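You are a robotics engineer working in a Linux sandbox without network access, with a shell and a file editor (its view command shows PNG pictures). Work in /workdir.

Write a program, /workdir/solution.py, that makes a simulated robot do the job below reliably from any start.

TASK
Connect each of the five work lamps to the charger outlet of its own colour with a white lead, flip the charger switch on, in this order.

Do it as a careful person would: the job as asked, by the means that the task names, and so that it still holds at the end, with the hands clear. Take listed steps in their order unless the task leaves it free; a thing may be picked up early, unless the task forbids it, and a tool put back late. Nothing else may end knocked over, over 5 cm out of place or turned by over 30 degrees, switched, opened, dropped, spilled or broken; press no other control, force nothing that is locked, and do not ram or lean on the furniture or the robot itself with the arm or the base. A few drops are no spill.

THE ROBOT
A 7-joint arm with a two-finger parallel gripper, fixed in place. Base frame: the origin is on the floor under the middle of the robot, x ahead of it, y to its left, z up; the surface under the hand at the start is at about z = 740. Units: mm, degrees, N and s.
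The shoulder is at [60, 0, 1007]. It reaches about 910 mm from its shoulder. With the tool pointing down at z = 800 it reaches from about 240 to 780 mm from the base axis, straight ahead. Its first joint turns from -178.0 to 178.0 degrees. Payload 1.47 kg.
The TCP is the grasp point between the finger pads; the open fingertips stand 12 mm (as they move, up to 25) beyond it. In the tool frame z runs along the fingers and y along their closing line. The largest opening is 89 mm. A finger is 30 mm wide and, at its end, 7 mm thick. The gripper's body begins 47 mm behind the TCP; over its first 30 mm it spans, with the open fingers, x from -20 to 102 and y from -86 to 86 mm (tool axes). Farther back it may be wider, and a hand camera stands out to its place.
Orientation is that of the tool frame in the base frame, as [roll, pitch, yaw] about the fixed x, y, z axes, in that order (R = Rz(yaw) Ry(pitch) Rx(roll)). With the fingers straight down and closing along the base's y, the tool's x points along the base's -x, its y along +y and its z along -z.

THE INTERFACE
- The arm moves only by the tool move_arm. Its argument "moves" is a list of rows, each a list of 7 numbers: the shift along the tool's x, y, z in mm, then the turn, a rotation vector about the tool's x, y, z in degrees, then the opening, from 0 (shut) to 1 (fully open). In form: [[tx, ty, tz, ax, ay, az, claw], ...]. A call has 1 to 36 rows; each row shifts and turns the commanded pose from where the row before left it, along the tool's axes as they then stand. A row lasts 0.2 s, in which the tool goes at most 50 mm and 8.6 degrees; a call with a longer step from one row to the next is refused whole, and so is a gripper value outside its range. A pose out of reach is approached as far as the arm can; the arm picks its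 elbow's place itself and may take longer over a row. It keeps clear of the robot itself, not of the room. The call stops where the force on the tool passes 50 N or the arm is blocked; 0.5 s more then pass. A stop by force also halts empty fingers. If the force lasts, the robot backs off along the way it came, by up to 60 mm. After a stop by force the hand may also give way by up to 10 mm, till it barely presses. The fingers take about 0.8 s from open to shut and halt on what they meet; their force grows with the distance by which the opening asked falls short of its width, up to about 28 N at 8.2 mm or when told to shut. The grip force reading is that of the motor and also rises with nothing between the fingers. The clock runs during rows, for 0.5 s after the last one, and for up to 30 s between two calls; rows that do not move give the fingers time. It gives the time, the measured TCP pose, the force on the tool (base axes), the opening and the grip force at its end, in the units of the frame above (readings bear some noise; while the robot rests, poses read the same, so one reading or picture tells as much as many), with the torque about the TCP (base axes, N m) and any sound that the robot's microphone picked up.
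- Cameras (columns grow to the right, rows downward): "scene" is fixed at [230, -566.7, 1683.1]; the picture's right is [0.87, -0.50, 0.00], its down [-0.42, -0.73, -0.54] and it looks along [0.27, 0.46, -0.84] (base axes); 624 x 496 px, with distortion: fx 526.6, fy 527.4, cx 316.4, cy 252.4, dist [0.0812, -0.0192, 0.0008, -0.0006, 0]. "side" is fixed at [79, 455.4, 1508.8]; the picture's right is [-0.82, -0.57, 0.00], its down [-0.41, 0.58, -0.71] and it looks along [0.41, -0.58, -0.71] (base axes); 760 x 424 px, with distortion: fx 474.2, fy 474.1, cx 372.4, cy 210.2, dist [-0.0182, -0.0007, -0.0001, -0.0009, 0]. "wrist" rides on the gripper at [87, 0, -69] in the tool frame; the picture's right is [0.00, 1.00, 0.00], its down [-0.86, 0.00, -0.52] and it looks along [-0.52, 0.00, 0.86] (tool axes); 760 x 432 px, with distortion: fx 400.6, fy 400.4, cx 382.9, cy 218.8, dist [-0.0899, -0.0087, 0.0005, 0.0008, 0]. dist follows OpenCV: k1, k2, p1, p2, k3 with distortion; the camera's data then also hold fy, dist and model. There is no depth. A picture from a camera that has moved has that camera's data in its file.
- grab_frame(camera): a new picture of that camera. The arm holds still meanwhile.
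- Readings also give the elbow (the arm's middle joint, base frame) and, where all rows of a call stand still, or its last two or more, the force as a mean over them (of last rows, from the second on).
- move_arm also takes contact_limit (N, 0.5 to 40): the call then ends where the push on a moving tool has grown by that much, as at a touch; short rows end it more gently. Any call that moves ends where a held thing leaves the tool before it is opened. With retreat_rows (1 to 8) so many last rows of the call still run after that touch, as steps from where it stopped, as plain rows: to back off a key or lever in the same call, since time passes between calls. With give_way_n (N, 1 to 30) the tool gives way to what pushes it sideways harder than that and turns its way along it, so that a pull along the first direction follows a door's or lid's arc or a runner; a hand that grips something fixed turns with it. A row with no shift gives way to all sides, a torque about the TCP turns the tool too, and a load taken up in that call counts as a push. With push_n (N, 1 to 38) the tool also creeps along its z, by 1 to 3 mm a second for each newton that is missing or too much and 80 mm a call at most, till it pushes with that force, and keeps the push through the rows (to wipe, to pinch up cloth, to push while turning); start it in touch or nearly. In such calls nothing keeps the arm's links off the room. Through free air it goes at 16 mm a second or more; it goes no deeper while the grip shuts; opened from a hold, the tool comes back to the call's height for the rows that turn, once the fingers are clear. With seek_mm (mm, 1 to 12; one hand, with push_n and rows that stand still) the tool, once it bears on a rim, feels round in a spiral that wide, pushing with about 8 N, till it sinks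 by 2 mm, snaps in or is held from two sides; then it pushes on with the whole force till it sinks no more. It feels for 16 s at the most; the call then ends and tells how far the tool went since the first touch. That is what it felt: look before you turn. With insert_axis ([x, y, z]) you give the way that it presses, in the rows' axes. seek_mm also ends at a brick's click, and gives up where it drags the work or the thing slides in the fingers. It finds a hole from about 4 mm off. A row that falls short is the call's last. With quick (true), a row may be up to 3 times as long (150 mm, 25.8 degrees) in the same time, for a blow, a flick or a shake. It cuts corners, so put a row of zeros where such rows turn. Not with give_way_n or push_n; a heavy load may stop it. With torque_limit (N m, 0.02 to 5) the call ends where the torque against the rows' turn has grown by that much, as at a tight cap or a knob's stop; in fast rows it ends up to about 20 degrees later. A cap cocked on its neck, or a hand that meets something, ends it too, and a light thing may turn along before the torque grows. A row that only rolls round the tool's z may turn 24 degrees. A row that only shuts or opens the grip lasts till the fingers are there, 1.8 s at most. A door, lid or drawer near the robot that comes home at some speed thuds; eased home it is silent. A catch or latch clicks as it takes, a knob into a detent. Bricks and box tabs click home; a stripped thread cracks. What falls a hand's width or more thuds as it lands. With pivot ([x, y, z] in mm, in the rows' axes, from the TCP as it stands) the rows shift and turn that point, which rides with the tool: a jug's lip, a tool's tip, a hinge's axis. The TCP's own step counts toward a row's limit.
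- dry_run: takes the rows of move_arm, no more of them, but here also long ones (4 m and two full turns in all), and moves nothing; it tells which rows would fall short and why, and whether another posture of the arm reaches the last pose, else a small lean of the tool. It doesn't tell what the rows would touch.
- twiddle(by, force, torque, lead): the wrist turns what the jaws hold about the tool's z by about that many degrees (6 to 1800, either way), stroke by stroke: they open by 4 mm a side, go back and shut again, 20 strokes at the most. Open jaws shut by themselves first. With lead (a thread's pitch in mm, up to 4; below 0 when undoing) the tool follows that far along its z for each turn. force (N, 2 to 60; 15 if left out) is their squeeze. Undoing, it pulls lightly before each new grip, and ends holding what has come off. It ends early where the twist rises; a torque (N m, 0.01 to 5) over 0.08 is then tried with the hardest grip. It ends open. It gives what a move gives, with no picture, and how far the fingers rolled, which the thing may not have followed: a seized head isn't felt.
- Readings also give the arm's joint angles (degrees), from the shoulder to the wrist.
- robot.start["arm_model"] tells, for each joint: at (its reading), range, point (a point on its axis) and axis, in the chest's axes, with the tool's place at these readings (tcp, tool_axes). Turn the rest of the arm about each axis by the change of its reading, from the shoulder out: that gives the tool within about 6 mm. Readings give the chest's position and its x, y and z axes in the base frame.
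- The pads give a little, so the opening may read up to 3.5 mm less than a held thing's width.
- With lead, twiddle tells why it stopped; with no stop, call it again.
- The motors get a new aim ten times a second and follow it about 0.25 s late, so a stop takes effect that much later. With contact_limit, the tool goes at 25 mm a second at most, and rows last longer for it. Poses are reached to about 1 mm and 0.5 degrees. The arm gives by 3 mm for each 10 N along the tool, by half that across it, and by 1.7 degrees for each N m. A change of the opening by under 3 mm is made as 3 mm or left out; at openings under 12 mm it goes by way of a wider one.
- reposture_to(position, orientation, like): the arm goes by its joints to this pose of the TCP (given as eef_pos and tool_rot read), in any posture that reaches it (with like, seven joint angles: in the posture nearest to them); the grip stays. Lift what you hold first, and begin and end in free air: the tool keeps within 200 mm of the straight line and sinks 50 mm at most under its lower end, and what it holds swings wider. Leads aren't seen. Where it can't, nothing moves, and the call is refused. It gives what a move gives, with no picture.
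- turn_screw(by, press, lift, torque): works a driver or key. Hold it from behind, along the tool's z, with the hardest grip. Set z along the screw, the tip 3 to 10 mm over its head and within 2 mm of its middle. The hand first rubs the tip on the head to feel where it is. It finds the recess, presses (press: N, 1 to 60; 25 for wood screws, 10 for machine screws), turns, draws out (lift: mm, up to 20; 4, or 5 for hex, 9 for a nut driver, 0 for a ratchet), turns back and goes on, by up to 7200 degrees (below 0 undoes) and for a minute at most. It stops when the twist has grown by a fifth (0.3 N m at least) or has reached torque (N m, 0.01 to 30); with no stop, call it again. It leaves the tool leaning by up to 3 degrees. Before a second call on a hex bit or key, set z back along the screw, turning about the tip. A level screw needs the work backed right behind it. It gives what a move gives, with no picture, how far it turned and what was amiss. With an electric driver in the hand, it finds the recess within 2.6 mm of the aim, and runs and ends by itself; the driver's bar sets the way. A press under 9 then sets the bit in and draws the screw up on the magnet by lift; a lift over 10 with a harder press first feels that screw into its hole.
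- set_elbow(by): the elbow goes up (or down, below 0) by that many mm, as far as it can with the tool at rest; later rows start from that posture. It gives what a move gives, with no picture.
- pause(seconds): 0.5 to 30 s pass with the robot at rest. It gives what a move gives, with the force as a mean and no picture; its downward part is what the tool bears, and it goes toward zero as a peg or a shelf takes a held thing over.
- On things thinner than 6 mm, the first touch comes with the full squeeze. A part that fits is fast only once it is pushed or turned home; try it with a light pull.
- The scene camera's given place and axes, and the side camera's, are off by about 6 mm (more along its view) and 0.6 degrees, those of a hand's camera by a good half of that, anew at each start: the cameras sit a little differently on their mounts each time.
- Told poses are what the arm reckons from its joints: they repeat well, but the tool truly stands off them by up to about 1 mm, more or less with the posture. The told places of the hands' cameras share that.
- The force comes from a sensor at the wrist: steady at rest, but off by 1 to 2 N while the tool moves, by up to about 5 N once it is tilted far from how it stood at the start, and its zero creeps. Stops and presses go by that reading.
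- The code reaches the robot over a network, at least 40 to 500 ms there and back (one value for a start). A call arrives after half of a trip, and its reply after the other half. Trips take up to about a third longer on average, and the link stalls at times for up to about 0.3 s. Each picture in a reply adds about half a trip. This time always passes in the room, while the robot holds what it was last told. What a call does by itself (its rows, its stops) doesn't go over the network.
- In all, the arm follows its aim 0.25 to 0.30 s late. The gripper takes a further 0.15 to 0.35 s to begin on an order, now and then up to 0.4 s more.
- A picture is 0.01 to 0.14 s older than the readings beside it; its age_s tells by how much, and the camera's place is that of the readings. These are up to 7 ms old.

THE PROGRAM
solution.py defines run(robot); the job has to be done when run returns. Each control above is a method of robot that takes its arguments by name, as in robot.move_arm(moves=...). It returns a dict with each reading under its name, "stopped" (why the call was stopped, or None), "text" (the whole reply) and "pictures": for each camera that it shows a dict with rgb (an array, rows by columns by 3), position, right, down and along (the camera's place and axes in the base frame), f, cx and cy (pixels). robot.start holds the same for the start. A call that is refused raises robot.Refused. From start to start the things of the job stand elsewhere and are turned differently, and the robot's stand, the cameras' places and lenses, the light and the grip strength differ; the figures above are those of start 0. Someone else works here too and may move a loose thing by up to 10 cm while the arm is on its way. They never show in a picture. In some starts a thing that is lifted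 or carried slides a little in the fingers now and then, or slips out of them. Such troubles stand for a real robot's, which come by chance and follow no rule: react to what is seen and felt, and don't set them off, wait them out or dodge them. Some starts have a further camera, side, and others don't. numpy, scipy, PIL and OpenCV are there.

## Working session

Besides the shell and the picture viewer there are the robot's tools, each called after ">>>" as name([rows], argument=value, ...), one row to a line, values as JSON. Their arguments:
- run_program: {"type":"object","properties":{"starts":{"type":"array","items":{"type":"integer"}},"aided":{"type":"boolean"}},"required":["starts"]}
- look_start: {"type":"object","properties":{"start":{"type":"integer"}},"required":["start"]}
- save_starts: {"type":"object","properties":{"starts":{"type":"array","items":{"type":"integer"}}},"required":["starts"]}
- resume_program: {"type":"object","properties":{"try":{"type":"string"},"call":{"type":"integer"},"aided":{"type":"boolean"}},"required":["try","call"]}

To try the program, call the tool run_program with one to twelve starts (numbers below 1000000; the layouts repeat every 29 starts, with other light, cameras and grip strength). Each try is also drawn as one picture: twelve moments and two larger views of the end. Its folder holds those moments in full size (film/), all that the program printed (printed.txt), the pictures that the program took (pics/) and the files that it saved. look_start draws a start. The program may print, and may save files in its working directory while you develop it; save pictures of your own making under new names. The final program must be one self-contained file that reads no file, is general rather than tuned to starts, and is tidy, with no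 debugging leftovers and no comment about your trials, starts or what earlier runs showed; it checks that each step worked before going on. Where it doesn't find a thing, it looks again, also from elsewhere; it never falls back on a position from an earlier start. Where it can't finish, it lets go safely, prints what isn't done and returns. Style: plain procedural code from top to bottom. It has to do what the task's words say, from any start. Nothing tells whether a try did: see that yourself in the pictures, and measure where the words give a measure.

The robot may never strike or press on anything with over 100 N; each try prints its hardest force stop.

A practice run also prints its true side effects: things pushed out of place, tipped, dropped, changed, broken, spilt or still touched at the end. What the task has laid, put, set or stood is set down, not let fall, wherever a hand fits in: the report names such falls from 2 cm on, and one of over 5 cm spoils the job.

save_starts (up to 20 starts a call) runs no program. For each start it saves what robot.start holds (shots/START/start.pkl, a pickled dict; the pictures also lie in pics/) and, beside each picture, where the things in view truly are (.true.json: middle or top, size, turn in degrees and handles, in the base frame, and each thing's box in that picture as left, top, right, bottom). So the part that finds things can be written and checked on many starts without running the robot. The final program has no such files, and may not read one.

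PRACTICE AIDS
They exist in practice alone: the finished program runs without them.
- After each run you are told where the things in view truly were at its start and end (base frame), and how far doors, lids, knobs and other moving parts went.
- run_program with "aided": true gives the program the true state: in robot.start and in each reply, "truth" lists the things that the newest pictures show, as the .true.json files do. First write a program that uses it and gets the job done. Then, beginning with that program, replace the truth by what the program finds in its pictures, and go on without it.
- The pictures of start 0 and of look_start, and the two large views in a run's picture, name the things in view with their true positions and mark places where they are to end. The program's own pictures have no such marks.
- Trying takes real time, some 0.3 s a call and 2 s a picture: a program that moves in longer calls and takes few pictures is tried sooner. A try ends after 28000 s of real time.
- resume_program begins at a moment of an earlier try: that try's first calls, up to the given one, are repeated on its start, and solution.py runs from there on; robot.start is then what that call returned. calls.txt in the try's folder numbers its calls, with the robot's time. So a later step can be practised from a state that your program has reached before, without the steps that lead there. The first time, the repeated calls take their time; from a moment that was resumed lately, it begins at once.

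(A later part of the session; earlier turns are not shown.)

```bash
cd /workdir && sed -n 420,524p dev/p6_job.py; cat dev/p4_leads.py
```

```text
        before, beyond = (plug_pose(socket, gap, tip, final, lean) for gap in (50, -24))
        if can_reach(bot, grip, *carry_way(bot, grip, before), before, beyond):
            break
    else:
        lay_better(bot, plug)
        return False

    width = take(bot, grip, PLUG_OPENING)
    if not 9.5 < width < 18:
        let_go(bot)
        if width or bot.setbacks[-1:] == [name]:
            draw_out(bot, plug)
        return False
    pose = present_pose(bot)
    tip = (beside(close, PLUG_TIP, 0, max(width / 2, PLUG_HEIGHT)) - pose[:3]) @ tool_axes(pose) * (1, 0, 1)
    before, near = (plug_pose(socket, gap, tip, final, lean) for gap in (50, 35))
    if move(bot, *carry_way(bot, grip, before), near, contact_limit=7, step=25.0) and push_home(bot, name, tip, final, lean):
        let_go(bot)
        return True
    lay_down(bot, plug, final)
    return False


def connect_lamps(bot):
    """Move plug after plug, looking anew before each, till every lamp is joined to its outlet."""
    snapped, blind = [], 0
    while len(bot.setbacks) < MOST_SETBACKS and blind < 5:
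        views = survey(bot, wider=blind > 0)
        in_place = [lamp_in_place(views, bot.charger, colour, lamp) for colour, lamp in bot.lamps.items()]
        if sum(in_place) < len(HUES) or blind == 2:
            arrange_lamps(bot)
            views = survey(bot, wider=blind > 0)
        bot.plugged = [socket for socket in snapped if socket[0] in bot.lamps and plug_seen_in(views, socket_place(bot, socket))]
        if len(bot.plugged) == 2 * len(HUES):
            return
        plug, socket = choose_plug(bot, find_leads(bot, views))
        blind = blind + 1 if plug is None else 0
        if plug is not None and plug_in(bot, plug, socket):
            snapped = [other for other in snapped if other != socket] + [socket]
        elif plug is not None:
            bot.setbacks.append(socket)
        elif blind > 1 and bot.plugs:
            draw_out(bot, bot.plugs[blind % len(bot.plugs)])


# ---------------------------------------------------------------- the switch

def switch_is_on(bot):
    """Whether the switch's dark knob has gone over and the pilot light, dark while off, is lit."""
    view = look_down(bot, [beside(bot.charger, SWITCH[0] - 10, SWITCH[1] - 7)], 330.0)[0]
    lefts = SWITCH[1] + np.arange(-26.0, 12.1, 0.5)
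    flanks = np.array([sample(view, view.brightness, beside(bot.charger, SWITCH[0] + side, lefts, 86)) for side in (-7, 7)]).min(axis=0)
    knob = lefts[flanks <= (flanks.min() + flanks.max()) / 2].mean()
    pilot = sample(view, view.brightness, beside(bot.charger, *(PILOT_LIGHT + grid((-5, 5), (-3, 5)).reshape(-1, 2)).T, CHARGER_HEIGHT))
    return knob < SWITCH[1] - 9 and np.percentile(pilot, 5) > 0.75 * np.median(pilot)


def switch_on(bot):
    """Slide the switch over with the edge of the shut fingers."""
    for force in (16, 28, 40):
        start, end = (pose_with(beside(bot.charger, SWITCH[0], SWITCH[1] + left, CHARGER_HEIGHT + 8), (0, 0, FINGERTIP),
                                bot.charger.heading + 90, 0.0, -25.0) for left in (33, -4))
        take_posture(bot, raised(start, SAFE_HEIGHT - start[2]))
        set_opening(bot, 0.0)
        if move(bot, raised(start, 25)) and move(bot, start, contact_limit=6):
            move(bot, end, contact_limit=force, step=3.0)
            move(bot, start)
        if switch_is_on(bot):
            return True
    return False


# ---------------------------------------------------------------- the job

def do_job(bot):
    """Connect the lamps, then switch on; gives what is left undone, or None."""
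    if not locate_charger(bot):
        return "the charger wasn't found."
    arrange_lamps(bot)
    connect_lamps(bot)
    missing = [colour for colour in HUES if not {(colour, "lamp"), (colour, "outlet")} <= set(bot.plugged)]
    if missing:
        return "these lamps aren't connected, so the charger stays off: " + ", ".join(missing)
    if not switch_on(bot):
        return "all lamps are connected, but the charger isn't switched on."
    return None


def run(robot):
    start = robot.start
    axes = Rotation.from_euler("xyz", start["tool_rot"], degrees=True).as_matrix()
    bot = SimpleNamespace(
        robot=robot, reply=start, opening=FULL_OPENING, camera_error=np.zeros(6),
        camera_offset=start["pictures"]["wrist"]["position"] - np.array(start["eef_pos"]) - axes @ CAMERA_AT,
        charger=None, lamps={}, leads=[], plugs=[], plan=None, plugged=[], setbacks=[])
    bot.aim = present_pose(bot)
    try:
        undone = do_job(bot)
    except robot.Refused as refusal:
        undone = f"the robot refused a call ({refusal})"
        if bot.opening == 0:
            move(bot, np.r_[bot.aim[:2], TABLE + FINGERTIP + 3, bot.aim[3:]], contact_limit=4)
            let_go(bot, min(bot.reply["width"] + 10, FULL_OPENING))
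    rise(bot)
    print("Not done: " + undone if undone else "Done: all five lamps are connected and the charger is on.")
# ---------------------------------------------------------------- finding the leads

def table_map(views, first, second, favourite=None):
    """How white the table is over a rectangle, in 1 mm cells, each from the views that look down on it best."""
    coarse = grid(first, second, 4.0)
    points = np.dstack([coarse, np.full(coarse.shape[:2], TABLE + PLUG_HEIGHT)])
    white, total = 0.0, 1e-9

    def finer(values):
        return cv2.resize(values.astype(np.float32), None, fx=4, fy=4)

    for view in views:
        columns, rows = map(finer, project(view, points))
        sight = points - view.position
        weight = finer((sight[..., 2] ** 2 / (sight ** 2).sum(axis=-1)) ** 12 * (1e5 if view is favourite else 1))
        weight *= cv2.remap(np.uint8(view.open), columns, rows, cv2.INTER_NEAREST)
        white += weight * cv2.remap(np.float32(view.white), columns, rows, cv2.INTER_LINEAR)
        total += weight
    return SimpleNamespace(origin=coarse[0, 0] - 1.5, white=white / total, seen=total > 1e-8)


def map_values(plan, image, points):
    cells = np.moveaxis(points[..., :2] - plan.origin, -1, 0)
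    return ndimage.map_coordinates(image, cells, order=1, output=float)


def plug_scores(plan, centres, heading):
    """How much the map looks like a plug with this heading at each of the centres: 1 at best."""
    ahead, left = grid((-36, 30), (-10, 10), 2.0).reshape(-1, 2).T
    half_width = np.interp(ahead, (-24, -14, -12, 13, 15, 21, 24), (2.2, 4.6, 6.8, 6.8, 2.3, 2.2, -2.0))
    outline = np.clip(0.5 + (half_width - np.abs(left)) / 3, 0, 1)
    patch = np.outer(ahead, unit(heading)) + np.outer(left, unit(heading + 90))
    excess = map_values(plan, plan.white, centres[:, None] + patch) - outline
    missing = np.minimum(excess, 0) ** 2 @ np.where(ahead > 14, 0.3, 1.0)
    return 1 - (missing + 0.25 * (np.maximum(excess, 0) ** 2).sum(axis=1)) / 30


def off_the_rack(bot, points):
    """Which points are neither on the rack nor on a plug in a socket."""
    ahead, left = offsets(bot.charger, points)
    free = (ahead < np.where(np.abs(left) < 150, -5, 6)) | (ahead > 110) | (left < SLOTS[0] - 45) | (left > SLOTS[-1] + 45)
    for socket in bot.plugged:
        ahead, left = offsets(socket_place(bot, socket), points)
        free &= (ahead < -26) | (np.abs(left) > 18)
    return free


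def find_plugs(bot, plan):
    """What looks like loose plugs on the table, the clearest first."""
    thick = cv2.distanceTransform(np.uint8(plan.white > 0.45), cv2.DIST_L2, 5)
    centres = plan.origin + 2 * np.argwhere(((thick > 4.8) & (thick < 12.0))[::2, ::2])
    centres = centres[off_the_rack(bot, centres)]
    if not len(centres):
        return []
    headings = np.arange(0.0, 360.0, 7.5)
    scores = np.array([plug_scores(plan, centres, heading) for heading in headings])
    plugs = []
    while scores.max() > 0.35 and len(plugs) < 12:
        turn, index = np.unravel_index(scores.argmax(), scores.shape)
        near = centres[index] + grid((-1.5, 1.5), (-1.5, 1.5), 0.5).reshape(-1, 2)
        finer = headings[turn] + np.arange(-6.0, 6.1, 1.5)
        fine = np.array([plug_scores(plan, near, heading) for heading in finer])
        turn, index = np.unravel_index(fine.argmax(), fine.shape)
        plugs.append(placed(near[index], wrap(finer[turn]), score=fine.max(), cable=None, anchor=None))
        ahead, left = offsets(plugs[-1], centres)
        scores[:, (np.abs(ahead) < 24) & (np.abs(left) < 9)] = 0
    return plugs


def follow_cable(plan, start, plugs):
    """Follow the cable behind a plug along many smooth ways at once.

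    Gives, for each of the plugs, the cost and the points of the best way that ends in it after a lead's length.
    The likeliest first stretch of the cable is noted in the plug it starts from.
    """
    step, turns = CABLE_STEP, np.radians([-28, -18, -10, -4, 0, 4, 10, 18, 28])
    cable = np.where(plan.seen, np.minimum(1.4 * cv2.GaussianBlur(plan.white, (0, 0), 1.0), 1), 0.7)
    ways = beside(start, -PLUG_TIP)[None, None, :2]
    angles, costs = np.radians([start.heading + 180]), np.zeros(1)
    best = [(np.inf, None)] * len(plugs)
    for count in range(1, int((CABLE_LENGTH + 40) / step)):
        parents = np.repeat(np.arange(len(ways)), len(turns))
        bends = np.tile(turns, len(ways))
        angles = angles[parents] + bends
        points = ways[parents, -1] + step * np.stack([np.cos(angles), np.sin(angles)], axis=1)
        costs = costs[parents] + 1 - map_values(plan, cable, points) + 2.5 * bends ** 2
        order = np.argsort(costs)
        states = np.round(np.c_[points / 2, np.degrees(angles) % 360 / 10][order]) @ (1e6, 1e2, 1)
        keep = order[np.sort(np.unique(states, return_index=True)[1])[:600]]
        ways = np.concatenate([ways[parents[keep]], points[keep, None]], axis=1)
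        angles, costs = angles[keep], costs[keep]
        if count * step <= 200:
            start.cable = ways[0]
        if count * step < CABLE_LENGTH - 50:
            continue
        for index, plug in enumerate(plugs):
            miss = np.linalg.norm(ways[:, -1] - beside(plug, -PLUG_TIP)[:2], axis=1)
            askew = wrap(np.degrees(angles) - plug.heading)
            totals = costs + (miss / 4) ** 2 + (askew / 20) ** 2 + ((count * step - CABLE_LENGTH) / 12) ** 2
            if totals.min() < best[index][0]:
                best[index] = (totals.min(), ways[totals.argmin()])
    return best


def best_pairs(costs, spare, most):
    """The cheapest way to join ends in at most so many pairs, where an end left single costs its spare value."""
    def search(ends, left):
        if len(ends) < 2 or not left:
            return sum(spare[end] for end in ends), []
        first, rest = ends[0], ends[1:]
        total, pairs = search(rest, left)
        options = [(total + spare[first], pairs)]
        for other in rest:
            if costs[first, other] < spare[first] + spare[other]:
                total, pairs = search(tuple(end for end in rest if end != other), left - 1)
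                options.append((total + costs[first, other], pairs + [(first, other)]))
        return min(options)

    search = functools.cache(search)
    return search(tuple(range(len(spare))), most)[1]


def same_place(plug, other):
    return np.linalg.norm(plug.at - other.at) < 12 and abs(wrap(plug.heading - other.heading)) < 25


def find_leads(bot, views):
    """The leads that still have a loose plug.

    Each has its loose plugs, the socket that holds its other end (or None), and the angle by which its cable turns.
    """
    centres = np.array([view.position[:2] for view in views])
    area = list(zip(centres.min(axis=0) - (200, 330), centres.max(axis=0) + (190, 330)))
    plan = table_map(views, *area)
    held = [socket for socket in bot.plugged if other_end(socket) not in bot.plugged]
    loose = 2 * len(HUES) - len(bot.plugged)
    plugs = find_plugs(bot, plan)[:loose + 2]
    traces = [follow_cable(plan, plug, plugs) for plug in plugs]
    for socket in held:
        place = socket_place(bot, socket)
        view = min(views, key=lambda view: np.linalg.norm(view.position[:2] - place.at))
        sight = beside(place, -PLUG_SEATED, 0, SOCKET_HEIGHT) - view.position
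        shown = view.position + sight * (TABLE + PLUG_HEIGHT - view.position[2]) / sight[2]
        traces.append(follow_cable(table_map(views, *area, favourite=view), placed(shown, place.heading), plugs))

    count = len(plugs)
    traced = np.full((len(traces), len(traces)), np.inf)
    traced[:, :count] = [[min(cost, 70.0) for cost, _ in trace] for trace in traces]
    traced = np.minimum(traced, traced.T)
    costs = traced.copy()
    for first, second in itertools.combinations(range(count), 2):
        costs[first, second] += min(np.linalg.norm(plugs[first].at - plugs[second].at), 100) / 25
    for lead in bot.leads:
        ends = [index for index, plug in enumerate(plugs) if any(same_place(plug, known) for known in lead.plugs)]
        ends += [count + index for index, socket in enumerate(held) if socket == lead.socket]
        if len(ends) == 2:
            costs[ends[0], ends[1]] -= 3
    spare = [100 * (plug.score - 0.5) for plug in plugs] + [45.0] * len(held)
    pairs = best_pairs(costs, spare, (loose + len(held)) // 2)

    doubtful = [pair for pair in pairs if traced[pair] > 30]
    by_elimination = len(doubtful) == 1 and 2 * len(pairs) == loose + len(held)
    leads = []
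    for first, second in pairs:
        if (first, second) in doubtful and not by_elimination:
            continue
        ends = [plugs[end] for end in (first, second) if end < count]
        cable = traces[second][first][1][::-1]
        if second < count and traces[first][second][0] < traces[second][first][0]:
            cable = traces[first][second][1]
        if (first, second) not in doubtful:
            for plug, way in zip(ends, (cable, cable[::-1])):
                plug.cable = way
        socket = held[second - count] if second >= count else None
        ends[0].anchor = socket and socket_place(bot, socket).at
        turning = np.degrees(np.unwrap(np.arctan2(*np.diff(cable, axis=0).T[::-1])))
        leads.append(SimpleNamespace(plugs=ends, socket=socket, turning=turning[-1] - turning[0], cost=traced[first, second]))
    bot.leads, bot.plan, bot.plugs = leads, plan, plugs
    return leads


def find_again(bot, plan, plug):
    """The plug as a closer map shows it, or None if it isn't there."""
    return next((found for found in find_plugs(bot, plan) if same_place(found, plug)), None)


def room_beside(plan, plug, stretch, width=21):
    """Whether no cable or other plug lies within a width of a stretch of a plug."""
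    ahead, left = grid(stretch, (-width, width)).reshape(-1, 2).T
    zone = np.abs(left) > np.interp(ahead, (-23, -16, 15, 18), (6.5, 10.5, 10.5, 7.0))
    return (map_values(plan, plan.white, beside(plug, ahead[zone], left[zone])) > 0.45).sum() < 4


def plug_is_free(plan, plug):
    """Whether the fingers can come down and shut on a plug, and nothing lies across its tip."""
    return room_beside(plan, plug, (-26, 11)) and room_beside(plan, plug, (12, 18), 12)


def free_cable(plan, place):
    """The cable's middle near a place if the fingers have room on both its sides there, else None."""
    trials = [placed(beside(place, 0, left), place.heading + turn) for left in np.arange(-7, 7.1) for turn in range(-12, 13, 4)]
    hold = max(trials, key=lambda trial: map_values(plan, plan.white, beside(trial, np.arange(-16, 17), np.c_[[-1, 1]])).mean())
    middle, *sides = (map_values(plan, plan.white, beside(hold, *grid((-17, 17), span).reshape(-1, 2).T))
                      for span in ((0, 0), (6, 17), (-17, -6)))
    return hold if middle.mean() > 0.6 and (np.array(sides) > 0.45).sum() < 3 else None


def other_end(socket):
    return socket[0], "outlet" if socket[1] == "lamp" else "lamp"
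```

```bash
cd /workdir && cat dev/p2_camera.py dev/p3_rack.py; cat dev/dbg.py; cat dev/build.sh dev/lg.sh dev/rp.py
```

```text
# ---------------------------------------------------------------- geometry

def unit(angle):
    return np.array([np.cos(np.radians(angle)), np.sin(np.radians(angle))])


def bearing(vector):
    return float(np.degrees(np.arctan2(vector[1], vector[0])))


def wrap(angle):
    return (angle + 180.0) % 360.0 - 180.0


def beside(thing, ahead, left=0.0, height=0.0):
    """Base-frame points at the given offsets from a thing that has a place (at) and a heading."""
    ahead, left, height = np.broadcast_arrays(ahead, left, height)
    flat = thing.at + ahead[..., None] * unit(thing.heading) + left[..., None] * unit(thing.heading + 90)
    return np.concatenate([flat, TABLE + height[..., None]], axis=-1)


def offsets(thing, points):
    """How far points lie ahead of a thing and to its left."""
    flat = np.asarray(points)[..., :2] - thing.at
    return flat @ unit(thing.heading), flat @ unit(thing.heading + 90)


def placed(at, heading, **more):
    return SimpleNamespace(at=np.array(at[:2], float), heading=float(heading), **more)


def corners(ranges):
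    return np.array(list(itertools.product(*ranges)), float)


def grid(first, second, step=1.0):
    """All points of a rectangle, as an array of pairs."""
    spans = [np.arange(low, high + step / 2, step) for low, high in (first, second)]
    return np.stack(np.meshgrid(*spans, indexing="ij"), axis=-1)


def distance_to(points, line):
    """How far points lie from a line through the given corners."""
    dense = np.vstack([np.linspace(start, end, 30) for start, end in zip(line, line[1:])])
    return np.linalg.norm(np.asarray(points)[:, None] - dense[:, :2], axis=2).min(axis=1)


# ---------------------------------------------------------------- the wrist camera

def read_picture(bot, picture):
    """A view: the corrected camera pose and, for each pixel, what kind of surface it shows."""
    u, _, v = np.linalg.svd([picture["right"], picture["down"], picture["along"]])
    axes = u @ v
    position = picture["position"] - bot.camera_offset + bot.camera_error[:3] @ axes
    axes = Rotation.from_rotvec(bot.camera_error[3:], degrees=True).as_matrix() @ axes

    rgb = cv2.GaussianBlur(picture["rgb"].astype(np.float32), (0, 0), 0.6) + 0.5
    red, green, blue = cv2.split(rgb)
    hue, saturation, value = cv2.split(cv2.cvtColor(cv2.GaussianBlur(rgb, (0, 0), 0.8), cv2.COLOR_RGB2HSV))
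    mat = (red < 0.74 * green) & (blue < 1.12 * green) & (blue > 0.7 * green) & (green > 40)
    tint, level = (np.median((red / green)[mat]), np.median(green[mat])) if mat.any() else (0.6, 120.0)

    def spread(image):
        small = cv2.resize(image.astype(np.float32), None, fx=0.125, fy=0.125, interpolation=cv2.INTER_AREA)
        return cv2.resize(cv2.GaussianBlur(small, (0, 0), 4), image.shape[::-1])

    light = (spread(green * mat) + 1e-3 * level) / (spread(mat) + 1e-3)
    coloured = (saturation > 0.27) & (value > 0.35 * light) & ((hue < 75) | (hue > 196))
    dark = value < 0.5 * light
    solid = cv2.morphologyEx(np.uint8(coloured | dark), cv2.MORPH_OPEN, np.ones((7, 7)))
    return SimpleNamespace(
        picture=picture, position=position, axes=axes, hue=hue, saturation=saturation, brightness=value / light,
        mat=mat, coloured=coloured, open=cv2.dilate(solid, np.ones((9, 9))) == 0,
        white=np.clip((red - tint * green) / ((1 - tint) * 1.7 * light), 0, 1),
        lens=np.array([[picture["f"], 0, picture["cx"]], [0, picture["fy"], picture["cy"]], [0, 0, 1]]),
        dist=np.array(picture["dist"], float))


def look(bot):
    return read_picture(bot, bot.robot.grab_frame(camera="wrist")["pictures"]["wrist"])


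def project(view, points):
    """Column and row at which base-frame points show."""
    local = (points - view.position) @ view.axes.T
    depth = np.maximum(local[..., 2], 1.0)
    x, y = np.clip(local[..., 0] / depth, -1.4, 1.4), np.clip(local[..., 1] / depth, -1.0, 1.0)
    k1, k2, p1, p2 = view.dist[:4]
    r2 = x * x + y * y
    scale = 1 + r2 * (k1 + k2 * r2)
    x, y = x * scale + 2 * p1 * x * y + p2 * (r2 + 2 * x * x), y * scale + p1 * (r2 + 2 * y * y) + 2 * p2 * x * y
    return x * view.lens[0, 0] + view.lens[0, 2], y * view.lens[1, 1] + view.lens[1, 2]


def sample(view, image, points):
    """The values of one of the view's images at base-frame points; zero outside the picture."""
    return ndimage.map_coordinates(image.astype(np.float32), project(view, points)[::-1], order=1)


def slopes(view, mask):
    """The viewing directions of the masked pixels, as x/z and y/z in the camera's frame."""
    pixels = np.argwhere(mask)[:, None, ::-1].astype(np.float32)
    return cv2.undistortPoints(pixels, view.lens, view.dist)[:, 0].astype(float)


def depth_inside(parts, directions):
    """How far viewing directions lie inside the outline of convex parts given in the camera's frame."""
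    depths = []
    for part in parts:
        edges = ConvexHull(part[:, :2] / np.maximum(part[:, 2:], 10.0)).equations
        depths.append(-(directions @ edges[:, :2].T + edges[:, 2]).max(axis=1))
    return np.max(depths, axis=0)


def fit_outline(shape, guess, seen, prior):
    """Fit the numbers of a shape to silhouettes, coarsely first.

    shape(numbers, view) gives convex parts in the camera's frame; seen lists (view, inside, known) masks.
    """
    numbers = np.array(guess, float)
    for blur, stride in ((8.0, 4), (3.0, 2), (1.0, 1)):
        bands = []
        for view, inside, known in seen:
            mask = np.zeros_like(known)
            mask[::stride, ::stride] = known[::stride, ::stride]
            if mask.any():
                directions = slopes(view, mask)
                near = np.abs(depth_inside(shape(numbers, view), directions)) * view.lens[0, 0] < 6 * blur
                bands.append((view, directions[near], inside[mask][near]))

        def misfit(trial):
            errors = [0.5 + 0.5 * np.tanh(depth_inside(shape(trial, view), directions) * view.lens[0, 0] / blur) - inside
                      for view, directions, inside in bands]
            return np.concatenate(errors + [(trial - guess) * prior])

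        numbers = least_squares(misfit, numbers, max_nfev=15, xtol=1e-4).x
    return numbers


def finger_parts(opening):
    """The two open fingers and their pads, in the tool frame."""
    inner = opening / 2
    finger = corners(((-15.0, 15.0), (inner + 2.0, inner + 7.0), (-30.0, 12.2)))
    pad = corners(((-14.0, 14.0), (inner, inner + 2.0), (-30.0, 11.5)))
    return [part * (1, side, 1) for part in (finger, pad) for side in (1, -1)]


def calibrate_camera(bot, views, opening):
    """Find how the camera truly sits on its mount, from where the open fingers show against the mat."""
    parts = finger_parts(opening)

    def shape(error, view):
        axes = Rotation.from_rotvec(error[3:], degrees=True).as_matrix() @ CAMERA_AXES
        return [(part - CAMERA_AT - error[:3] @ CAMERA_AXES) @ axes.T for part in parts]

    green = np.median([view.brightness for view in views], axis=0)
    dark = np.clip((0.85 - green) / 0.4, 0, 1)
    known = np.zeros(dark.shape, bool)
    known[255:385] = True
    known[335:, :190] = known[335:, -190:] = False
    bot.camera_error = fit_outline(shape, np.zeros(6), [(views[0], dark, known)], np.array([0.05] * 3 + [10.0, 10.0, 1.0]))


# ---------------------------------------------------------------- finding the charger and the lamps

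def mean_over_views(views, images, points):
    """The mean of per-view images over a set of points (last axis but one), as far as the views hold them."""
    total = sum(sample(view, image, points).sum(axis=-1) for view, image in zip(views, images))
    count = sum(sample(view, np.ones(image.shape), points).sum(axis=-1) for view, image in zip(views, images))
    return total / np.maximum(count, 0.8 * points.shape[-2])


def label_parts(charger):
    """The five colour labels on the charger's top."""
    return [beside(charger, *corners(((5, 22), (left - 19, left + 19))).T, CHARGER_HEIGHT) for left in OUTLETS]


def find_charger(views):
    """The charger's place, by its row of labels, with the colour of each outlet; None if the views don't show it."""
    labels = np.array([(ahead, left + side) for left in OUTLETS for ahead in (10, 19) for side in (-14, 0, 14)])
    casing = np.array([(ahead, left) for ahead in (2, 28, 40) for left in np.arange(-110, 111, 22)]
                      + [(14, left) for left in np.arange(-110, 111, 44)])
    tinted = [cv2.GaussianBlur(np.float32(view.coloured), (0, 0), 1.5) for view in views]
    blank = [cv2.GaussianBlur(np.float32((view.saturation < 0.2) & (view.brightness > 1)), (0, 0), 1.5) for view in views]
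    middle = np.mean([view.position[:2] for view in views], axis=0)
    places = middle + grid((-200, 200), (-450, 450), 4.0).reshape(-1, 2)
    places = np.c_[places, np.zeros(len(places))]
    for images, ahead in ((tinted, 14), (blank, 34)):
        places = places[mean_over_views(views, images, places[:, None] + (ahead, 0, TABLE + CHARGER_HEIGHT)) > 0.3]
    if not len(places):
        return None
    best, charger = 0.6, None
    for heading in np.arange(-12.0, 12.1, 4.0):
        rack = placed((0, 0), heading)
        score = np.ones(len(places))
        for images, spots in ((tinted, labels), (blank, casing)):
            score *= mean_over_views(views, images, places[:, None] + beside(rack, *spots.T, CHARGER_HEIGHT))
        if score.max() ** 0.5 > best:
            best, charger = score.max() ** 0.5, placed(places[score.argmax()], heading)
    if charger is None:
        return None

    def shape(numbers, view):
        return [(part - view.position) @ view.axes.T for part in label_parts(placed(numbers, numbers[2]))]

    seen = [(view, np.float32(view.coloured), on_level(view, charger, (0, 34), (-116, 116), CHARGER_HEIGHT)) for view in views]
    numbers = fit_outline(shape, np.r_[charger.at, charger.heading], seen, np.full(3, 0.01))
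    charger = placed(numbers, numbers[2])

    tones = []
    for left in OUTLETS:
        masks = [on_level(view, charger, (9, 20), (left - 15, left + 15), CHARGER_HEIGHT) & view.coloured for view in views]
        hues = np.concatenate([view.hue[mask] for view, mask in zip(views, masks)])
        saturations = np.concatenate([view.saturation[mask] for view, mask in zip(views, masks)])
        if not len(hues):
            return None
        strong = saturations >= np.percentile(saturations, 70)
        tones.append((np.median((hues[strong] + 60) % 360) - 60, np.median(saturations[strong])))
    _, order = linear_sum_assignment([[wrap(hue - tone[0]) ** 2 for tone in tones] for hue in HUES.values()])
    charger.outlets = {colour: OUTLETS[index] for colour, index in zip(HUES, order)}
    charger.tones = {colour: tones[index] for colour, index in zip(HUES, order)}
    charger.score = best
    return charger


def on_level(view, thing, ahead, left, height):
    """The pixels that show a level rectangle beside a thing."""
    outline = beside(thing, *grid(ahead, left, 2.0).reshape(-1, 2).T, height)
    mask = np.zeros(view.hue.shape, np.uint8)
    cv2.fillConvexPoly(mask, cv2.convexHull(np.int32(np.round(np.stack(project(view, outline), axis=1)))), 1)
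    return mask > 0


def colour_match(view, charger, colour):
    """How fully each pixel has the colour of one of the charger's labels."""
    apart = {name: np.abs(wrap(view.hue - tone[0])) for name, tone in charger.tones.items()}
    nearest = apart[colour] <= np.minimum(np.min(list(apart.values()), axis=0), 22)
    return (nearest & view.coloured) * np.clip((view.saturation / charger.tones[colour][1] - 0.55) / 0.3, 0, 1)


def find_lamp(views, charger, colour):
    """The place of the lamp of a colour, or None if the views don't show it standing."""
    matches = [colour_match(view, charger, colour) for view in views]
    body = np.vstack([corners(((4, 30, 56), (-28, 0, 28), (6, 50))), corners(((82,), (-28, 0, 28), (6, 60, 126)))])
    around = np.vstack([corners(((-30, 125), (-25, 0, 25), (0,))), corners(((10, 45, 80), (-65, 65), (40,)))])
    places = beside(charger, *grid((-300, 260), (-480, 560), 6.0).reshape(-1, 2).T) - (0, 0, TABLE)
    places = places[mean_over_views(views, matches, places[:, None] + (25, 0, TABLE + 50)) > 0.1]
    best, guess = 0.38, None
    for turn in (0.0, -20.0, 20.0, -40.0, 40.0) if len(places) else ():
        lamp = placed((0, 0), charger.heading + turn)
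        score = mean_over_views(views, matches, places[:, None] + beside(lamp, *body.T)) - 0.002 * abs(turn)
        score -= 0.6 * mean_over_views(views, matches, places[:, None] + beside(lamp, *around.T))
        if score.max() > best:
            best, guess = score.max(), np.r_[places[score.argmax(), :2], lamp.heading]
    if guess is None:
        return None

    def shape(numbers, view):
        lamp = placed(numbers, numbers[2])
        return [(beside(lamp, *corners(part).T) - view.position) @ view.axes.T for part in LAMP_PARTS[:2]]

    seen = [(view, np.float32(match > 0), (match > 0) | view.mat) for view, match in zip(views, matches)]
    numbers = fit_outline(shape, guess, seen, np.full(3, 0.01))
    return placed(numbers, numbers[2], score=best)


def lamp_in_place(views, charger, colour, lamp):
    """Whether the views show the lamp's front where it was last known to be, and the table free before it."""
    front = beside(lamp, *corners(((2,), (-26, -18, 18, 26), (12, 24, 46))).T)
    before = beside(lamp, *corners(((-11,), (-26, -18, 18, 26), (0,))).T)
    matches = [colour_match(view, charger, colour) > 0 for view in views]
    return mean_over_views(views, matches, front) > 0.6 and mean_over_views(views, matches, before) < 0.4


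def slot_of(charger, lamp):
    """The rack's slot in which a lamp stands, or None."""
    ahead, left = offsets(charger, lamp.at)
    slot = min(SLOTS, key=lambda middle: abs(middle - left))
    return slot if -35 < ahead < 12 and abs(left - slot) < 7 and abs(lamp.heading - charger.heading) < 6 else None


def socket_place(bot, socket):
    """Where a socket, named by (colour, "lamp" or "outlet"), opens."""
    colour, kind = socket
    at = bot.lamps[colour].at if kind == "lamp" else beside(bot.charger, 0, bot.charger.outlets[colour])
    return placed(at, bot.charger.heading)


def chroma(view, charger, colour):
    """How strongly each pixel is tinted with the hue of one of the charger's labels."""
    return view.saturation * view.brightness * np.maximum(np.cos(np.radians(2 * wrap(view.hue - charger.tones[colour][0]).clip(-45, 45))), 0)


def find_hole(view, tint, socket):
    """The round colourless hole that shows in a tinted face near a socket's expected place, or None."""
    level = placed((0, 0), socket.heading)
    angles = np.radians(np.arange(0, 360, 15))

    def ring(centres, radius):
        spots = beside(level, 0, radius * np.cos(angles), radius * np.sin(angles)) - (0, 0, TABLE)
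        return sample(view, tint, centres[:, None] + spots)

    centres = beside(socket, *grid((-24, 16), (-7, 7), 0.25).reshape(-1, 2).T, SOCKET_HEIGHT)
    outside = ring(centres, 4.6)
    face = np.percentile(outside, 75, axis=1) + 0.03
    scores = (np.minimum(outside, face[:, None]).mean(axis=1) - ring(centres, 3.0).mean(axis=1) - 0.5 * ring(centres, 1.2).mean(axis=1)) / face
    if scores.max() < 0.5:
        return None
    good = scores > scores.max() - 0.04
    return placed(centres[good].mean(axis=0), socket.heading, score=scores.max())


def measure_held_plug(view, tint, pose, tip):
    """Where the held plug's tip is in the tool frame, and by how much it points down.

    Seen slantwise from behind, a plug that dips looks shorter from the end of its sleeve to its front edge.
    """
    across, towards_camera = np.array([[-0.7, 0, -0.71], [0.71, 0, -0.7]])
    middle = tip + (PLUG_TIP, 0, 0)
    strip = grid((-32, 22), (-5, 5), 0.25)
    points = pose[:3] + (middle + strip[..., :1] * across + strip[..., 1:] * (0, 1, 0)) @ tool_axes(pose).T
    marks, rise_of = strip[:, 0, 0], np.repeat([1 / 8, -1 / 8], 8)
    tinted = sample(view, tint, points[:, [4, -5]]).max(axis=1)
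    colouring = np.convolve(tinted, rise_of, "same") * (marks > 0)
    if colouring.max() <= 0.3 * tinted.max():
        return tip, 0.0
    front = marks[colouring.argmax()]

    widths = np.clip(np.clip((sample(view, view.white, points) - 0.3) / 0.4, 0, 1).sum(axis=1) / 4, 4.2, 7.6)
    widening = np.convolve(widths, rise_of, "same") * (marks > front - 34) * (marks < -6)
    length = front - marks[widening.argmax()]
    pitch = 54.5 - np.degrees(np.arcsin(length / 38.6))
    pitch = pitch if widening.max() > 1.5 and pitch > 4 else 0.0
    shift = front + 2.65 - unit(45 - pitch) @ (PLUG_HEIGHT, PLUG_SEATED)
    middle = middle + (shift - np.clip(shift, -0.7, 0.7)) * across + 0.22 * pitch * towards_camera
    return middle + PLUG_TIP * plug_axis(pitch), pitch


def plug_axis(pitch):
    return np.array([-np.cos(np.radians(pitch)), 0.0, np.sin(np.radians(pitch))])


def plug_seen_in(views, socket):
    """Whether the views show a plug's body standing out from a socket."""
    body = beside(socket, *corners(((-8, -13, -18, -23), (-3, 0, 3), (SOCKET_HEIGHT + 2,))).T)
    return mean_over_views(views, [view.white * ~view.coloured for view in views], body) > 0.55




# ======== debugging wrapper (dev only)
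import pickle, time as _time
np.set_printoptions(precision=1, suppress=True, linewidth=200)
_LOG = open('log.txt', 'w'); _N = [0]; _B = [None]; _K = [0]; _EV = []
def _log(*a):
    print(_N[0], *a, file=_LOG); _LOG.flush()
def _f(x):
    if isinstance(x, SimpleNamespace):
        if hasattr(x, 'at'): return '<%.1f %.1f h%.1f%s>' % (*x.at, x.heading, ' s%.2f' % x.score if hasattr(x, 'score') else '')
        if hasattr(x, 'turning'): return 'L(%s %s c%.0f t%.0f)' % (_f(x.plugs), x.socket, x.cost, x.turning)
        return '.'
    if isinstance(x, (list, tuple)): return '[' + ' '.join(_f(v) for v in x) + ']'
    if isinstance(x, (float, np.floating)): return '%.1f' % x
    return str(x)
def _wrap(name, quiet=None):
    fn = globals()[name]
    def w(*a, **k):
        r = fn(*a, **k)
        if quiet is None or r != quiet: _log('  ', name, '' if name in ('can_reach', 'measure_held_plug', 'take', 'find_hold', 'find_leads') else _f([v for v in a if v is not _B[0] and np.ndim(v if isinstance(v, np.ndarray) else 0) < 2]), '->', _f(r))
        if name in ('plug_in', 'return_lamp', 'switch_on', 'lay_down', 'draw_out'): _EV.append((_N[0], name, a[2] if name == 'plug_in' else a[1:], r))
        return r
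    globals()[name] = w
for _n in 'find_charger find_lamp find_leads find_again find_hold take find_hole measure_held_plug push_home plug_in draw_out lay_down return_lamp lower_into_slot switch_is_on switch_on'.split(): _wrap(_n)
for _n in 'lamp_in_place plug_seen_in can_reach'.split(): _wrap(_n, True)
_fl = find_leads
def find_leads(bot, views):
    r = _fl(bot, views); plan = bot.plan
    im = cv2.cvtColor(np.uint8(plan.white * 255), cv2.COLOR_GRAY2BGR); im[~plan.seen] = (60, 0, 0)
    im = np.ascontiguousarray(im[::-1, ::-1]); H, W = im.shape[:2]
    px = lambda q: (int(W - 1 - (q[1] - plan.origin[1])), int(H - 1 - (q[0] - plan.origin[0])))
    for p in bot.plugs:
        cv2.arrowedLine(im, px(p.at), px(p.at + 30 * unit(p.heading)), (0, 0, 255), 1, tipLength=.3); cv2.putText(im, '%.2f' % p.score, px(p.at + [9, 0]), 0, .4, (0, 255, 255), 1)
    for l in r: cv2.polylines(im, [np.int32([px(q) for q in l.plugs[0].cable])], False, (255, 128, 0), 1)
    for l in r: cv2.line(im, px(l.plugs[0].at), px(socket_place(bot, l.socket).at if l.socket else l.plugs[1].at), (0, 255, 0), 1)
    cv2.imwrite('map_%03d.png' % _N[0], im[50:, 130:-130])
    return r
_pf = plug_is_free
def plug_is_free(plan, plug):
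    r = _pf(plan, plug)
    if plan is not _B[0].plan: _log('   plug_is_free', r)
    return r
_look = look
def look(bot):
    _B[0] = bot; v = _look(bot)
    pickle.dump({k: x for k, x in vars(bot).items() if k not in ('robot', 'plan', 'reply')}, open('bot_%03d.pkl' % _N[0], 'wb'))
    return v
class _Robot:
    def __init__(s, r): s._r = r; s.start = r.start; s.Refused = r.Refused
    def __getattr__(s, n):
        def call(**k):
            _N[0] += 1
            try: r = getattr(s._r, n)(**k)
            except s.Refused as e:
                _log(n, 'REFUSED', e); raise
            if n == 'grab_frame': _log('pic')
            elif n == 'dry_run': _log('dry', r['text'][:110])
            else:
                ex = [l for l in r['text'].split('\n') if l.split(':')[0] not in ('t', 'eef_pos', 'tool_rot', 'force', 'ft_torque', 'width', 'gripper_force', 'joint angles', 'elbow', 'chest position', 'chest axes') and not l.startswith('joints allow')]
                _log(n[:4], len(k.get('moves', ())), {a: b for a, b in k.items() if a in ('contact_limit', 'push_n')} or '', 't%.0f' % r['t'], present_pose(SimpleNamespace(reply=r)), 'F', r['force'], 'T', r['ft_torque'], 'w', r['width'], 'j3', round(r['joint angles'][2]), 'j7', round(r['joint angles'][6]), 'e', round(r['elbow'][2]), ' | '.join(ex).replace("the force on the tool changed by as much as was asked; the commanded pose now lies on the row's line, as far along as the tool got", 'limit'))
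            return r
        return call
MOST_SETBACKS = 12
_run = run
def run(robot):
    t0 = _time.time()
    try: _run(_Robot(robot))
    finally:
        print(' '.join('%d:%s%s' % (n, a[0][0] + a[1][0].upper() if k == 'plug_in' else k[:6], '' if r or r is None else '!') for n, k, a, r in _EV), 'real %.0fs' % (_time.time() - t0), ' '.join('%s%.0f/%.0f' % (c[0], socket_place(_B[0], (c, 'outlet')).at[1], l.at[1]) for c, l in _B[0].lamps.items()))
cd /workdir/dev; cat p[1-6]_*.py > lib.py; cp lib.py ../solution.py; for f in "$@"; do cat $f >> ../solution.py; done
#!/bin/bash
# lg.sh run from to : compact log
awk -v a=$2 -v b=$3 '$1>=a && $1<=b' /workdir/runs/$1/log.txt | grep -v '^[0-9]* pic\|^[0-9]* repo\| 101[456]\.[0-9] .* w 88\|every row is in reach\|choose_plug' | sed 's/mean force: \[[^]]*\]//; s/ T \[[^]]*\]//; s/stops so far: [^|]*//; s/  */ /g; s/; the commanded pose.*//; s/(the readings are.*//' | cut -c1-${4:-210}
import sys;sys.path.insert(0,'/workdir/dev')
from lib import *
import pickle,json,glob,os,re
np.set_printoptions(precision=2,suppress=True,linewidth=170)
def picfiles(run):
    calls=[int(l.split()[0]) for l in open(f'{run}/log.txt') if l.split()[1:2]==['pic']]
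    fs=sorted(glob.glob(f'{run}/pics/*_wrist.png'),key=lambda f:int(os.path.basename(f).split('_')[0]))
    return dict(zip(calls,fs[len(fs)-len(calls):]))
def getbot(run,n): return SimpleNamespace(**pickle.load(open(f'{run}/bot_{n:03d}.pkl','rb')))
def getview(run,n,bot=None):
    f=picfiles(run)[n];j=json.load(open(f[:-3]+'json'));p={k:(np.array(v) if isinstance(v,list) else v) for k,v in j.items()}
    p['rgb']=cv2.imread(f)[:,:,::-1].copy();return read_picture(bot or getbot(run,n),p)
def lab(im,t):
    im=np.ascontiguousarray(im);cv2.putText(im,str(t),(3,14),0,.5,(0,0,255),1);return im
def sheet(ims,cols,out='/workdir/view/s.jpg'):
    h=max(i.shape[0] for i in ims);w=max(i.shape[1] for i in ims)
    ims=[cv2.copyMakeBorder(i,0,h-i.shape[0],0,w-i.shape[1],0) for i in ims]
    while len(ims)%cols: ims.append(np.zeros((h,w,3),np.uint8))
    cv2.imwrite(out,np.vstack([np.hstack(ims[r:r+cols]) for r in range(0,len(ims),cols)]))
def calls(run,key): return [int(l.split()[0]) for l in open(f'{run}/log.txt') if key in l]
```

```bash
cd /workdir && bash dev/lg.sh 016_start96 25 75 220; ls runs | tail -20
```

```text
26 find_again [. <571.0 65.1 h-91.5 s0.94>] -> <571.5 65.1 h-91.5 s0.93>
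26 plug_is_free True
28 move 4 t49 [571.6 71.5 831.5 88.4 -0. 0. ] F [-0.5, -0.1, -0.3] w 29.9 j3 2 j7 -80 e 1267 
29 find_again [. <571.5 65.1 h-91.5 s0.93>] -> <571.0 63.1 h-91.5 s0.92>
31 move 2 t51 [571.3 69.2 811.6 88.4 -0. 0. ] F [-0.8, 0.1, -0.4] w 21.9 j3 2 j7 -80 e 1262 
32 move 3 {'contact_limit': 4} t54 [570.8 69.2 766.3 88.4 -0. 0. ] F [0.0, -0.3, -0.2] w 21.9 j3 2 j7 -80 e 1246 
33 move 2 t55 [570.7 69.2 766.4 88.4 -0. 0. ] F [-0.3, -0.2, 0.0] w 12.1 j3 2 j7 -80 e 1246 
33 take -> 12.1
34 move 18 {'contact_limit': 7} t66 [611.1 230.7 796.1 180.3 0.2 -0.1] F [0.0, -0.2, -0.5] w 12.1 j3 21 j7 -147 e 1207 
35 move 2 {'contact_limit': 7} t67 [628.9 230.8 796.3 180.3 0.2 -0.1] F [0.1, 0.2, -0.6] w 12.1 j3 21 j7 -148 e 1196 
36 find_hole [. <675.1 231.1 h0.1>] -> <673.8 231.4 h0.1 s0.95>
36 measure_held_plug -> [[-29. 0. 20.4] 0.0]
37 move 3 t69 [643.3 231.6 796.1 180.3 0.2 -0.1] F [0.0, 0.3, -0.5] w 12.1 j3 20 j7 -149 e 1185 
38 move 8 {'contact_limit': 22} t71 [653.7 231.3 796.8 180.2 0.5 0.1] F [-1.3, -0.6, 1.4] w 12.1 j3 20 j7 -149 e 1176 stopped in row 7: limit
39 move 5 {'push_n': 30} t88 [653.7 230.8 806.7 180.6 1.1 -1.4] F [-6.1, 2.9, -5.3] w 12.1 j3 22 j7 -151 e 1179 | the tool went since the first touch: [0.0, -0.5, 10.0]
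40 move 5 t90 [628.6 228.3 810. 180.1 0.7 -1.1] F [-0.1, 0.3, -4.5] w 12.1 j3 23 j7 -149 e 1201 
40 push_home [[yellow lamp] [-29. 0. 20.4] 180.1 -0.0] -> False
41 move 19 {'contact_limit': 7} t92 [617.8 225.2 817.8 180.3 -0. -1.1] F [-0.5, 1.5, -4.8] w 12.1 j3 23 j7 -149 e 1213 stopped in row 3: limit
42 move 3 {'contact_limit': 4} t93 [618.1 225.1 815.5 180.3 -0. -1.2] F [3.4, 3.7, -7.7] w 12.1 j3 23 j7 -149 e 1212 stopped in row 1: limit
43 move 2 t95 [618.1 225.2 816. 180.4 0.1 -1.4] F [-1.1, 1.1, 0.2] w 21.9 j3 23 j7 -149 e 1212 
44 move 6 {'contact_limit': 6} t102 [615.1 223.6 956.8 180.4 -0. -1.4] F [0.0, 0.3, -0.6] w 21.9 j3 27 j7 -152 e 1245 
44 lay_down [<571.0 65.1 h-91.5 s0.94> 180.1] -> None
44 plug_in [<571.0 65.1 h-91.5 s0.94> [yellow lamp]] -> False
52 move 5 t116 [ 357.3 -344.7 1015. -0. 31.1 -0.2] F [-0.5, 0.8, -1.0] w 88.7 j3 -62 j7 -41 e 1248 
57 lamp_in_place [[. . . . . .] <674.9 -113.5 h0.1 s0.94> yellow <675.1 231.1 h0.3 s0.46>] -> False
63 find_lamp [[. . .] <674.9 -113.5 h0.1 s0.94> red] -> <675.5 72.0 h0.5 s0.67>
63 find_lamp [[. . .] <674.9 -113.5 h0.1 s0.94> orange] -> <676.3 -378.3 h0.1 s0.78>
63 find_lamp [[. . .] <674.9 -113.5 h0.1 s0.94> yellow] -> <632.7 232.0 h-0.2 s0.59>
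63 find_lamp [[. . .] <674.9 -113.5 h0.1 s0.94> blue] -> <675.1 151.7 h0.7 s0.79>
63 find_lamp [[. . .] <674.9 -113.5 h0.1 s0.94> purple] -> <676.4 -298.3 h-0.1 s0.76>
75 find_leads -> [L([<527.2 70.0 h-93.0 s0.94> <615.2 235.0 h1.5 s0.81>] None c6 t-86) L([<411.7 -4.0 h-96.0 s0.91> <367.7 1.0 h-97.5 s0.92>] None c2 t180) L([<476.7 -241.5 h64.5 s0.95> <437.7 -222.0 h63.0 s0.94>] None c
014_start13
014_start15
014_start21
014_start26
014_start3
014_start6
015_start0
016_start101
016_start103
016_start104
016_start106
016_start87
016_start89
016_start92
016_start94
016_start95
016_start96
016_start97
016_start99
017_start96
```

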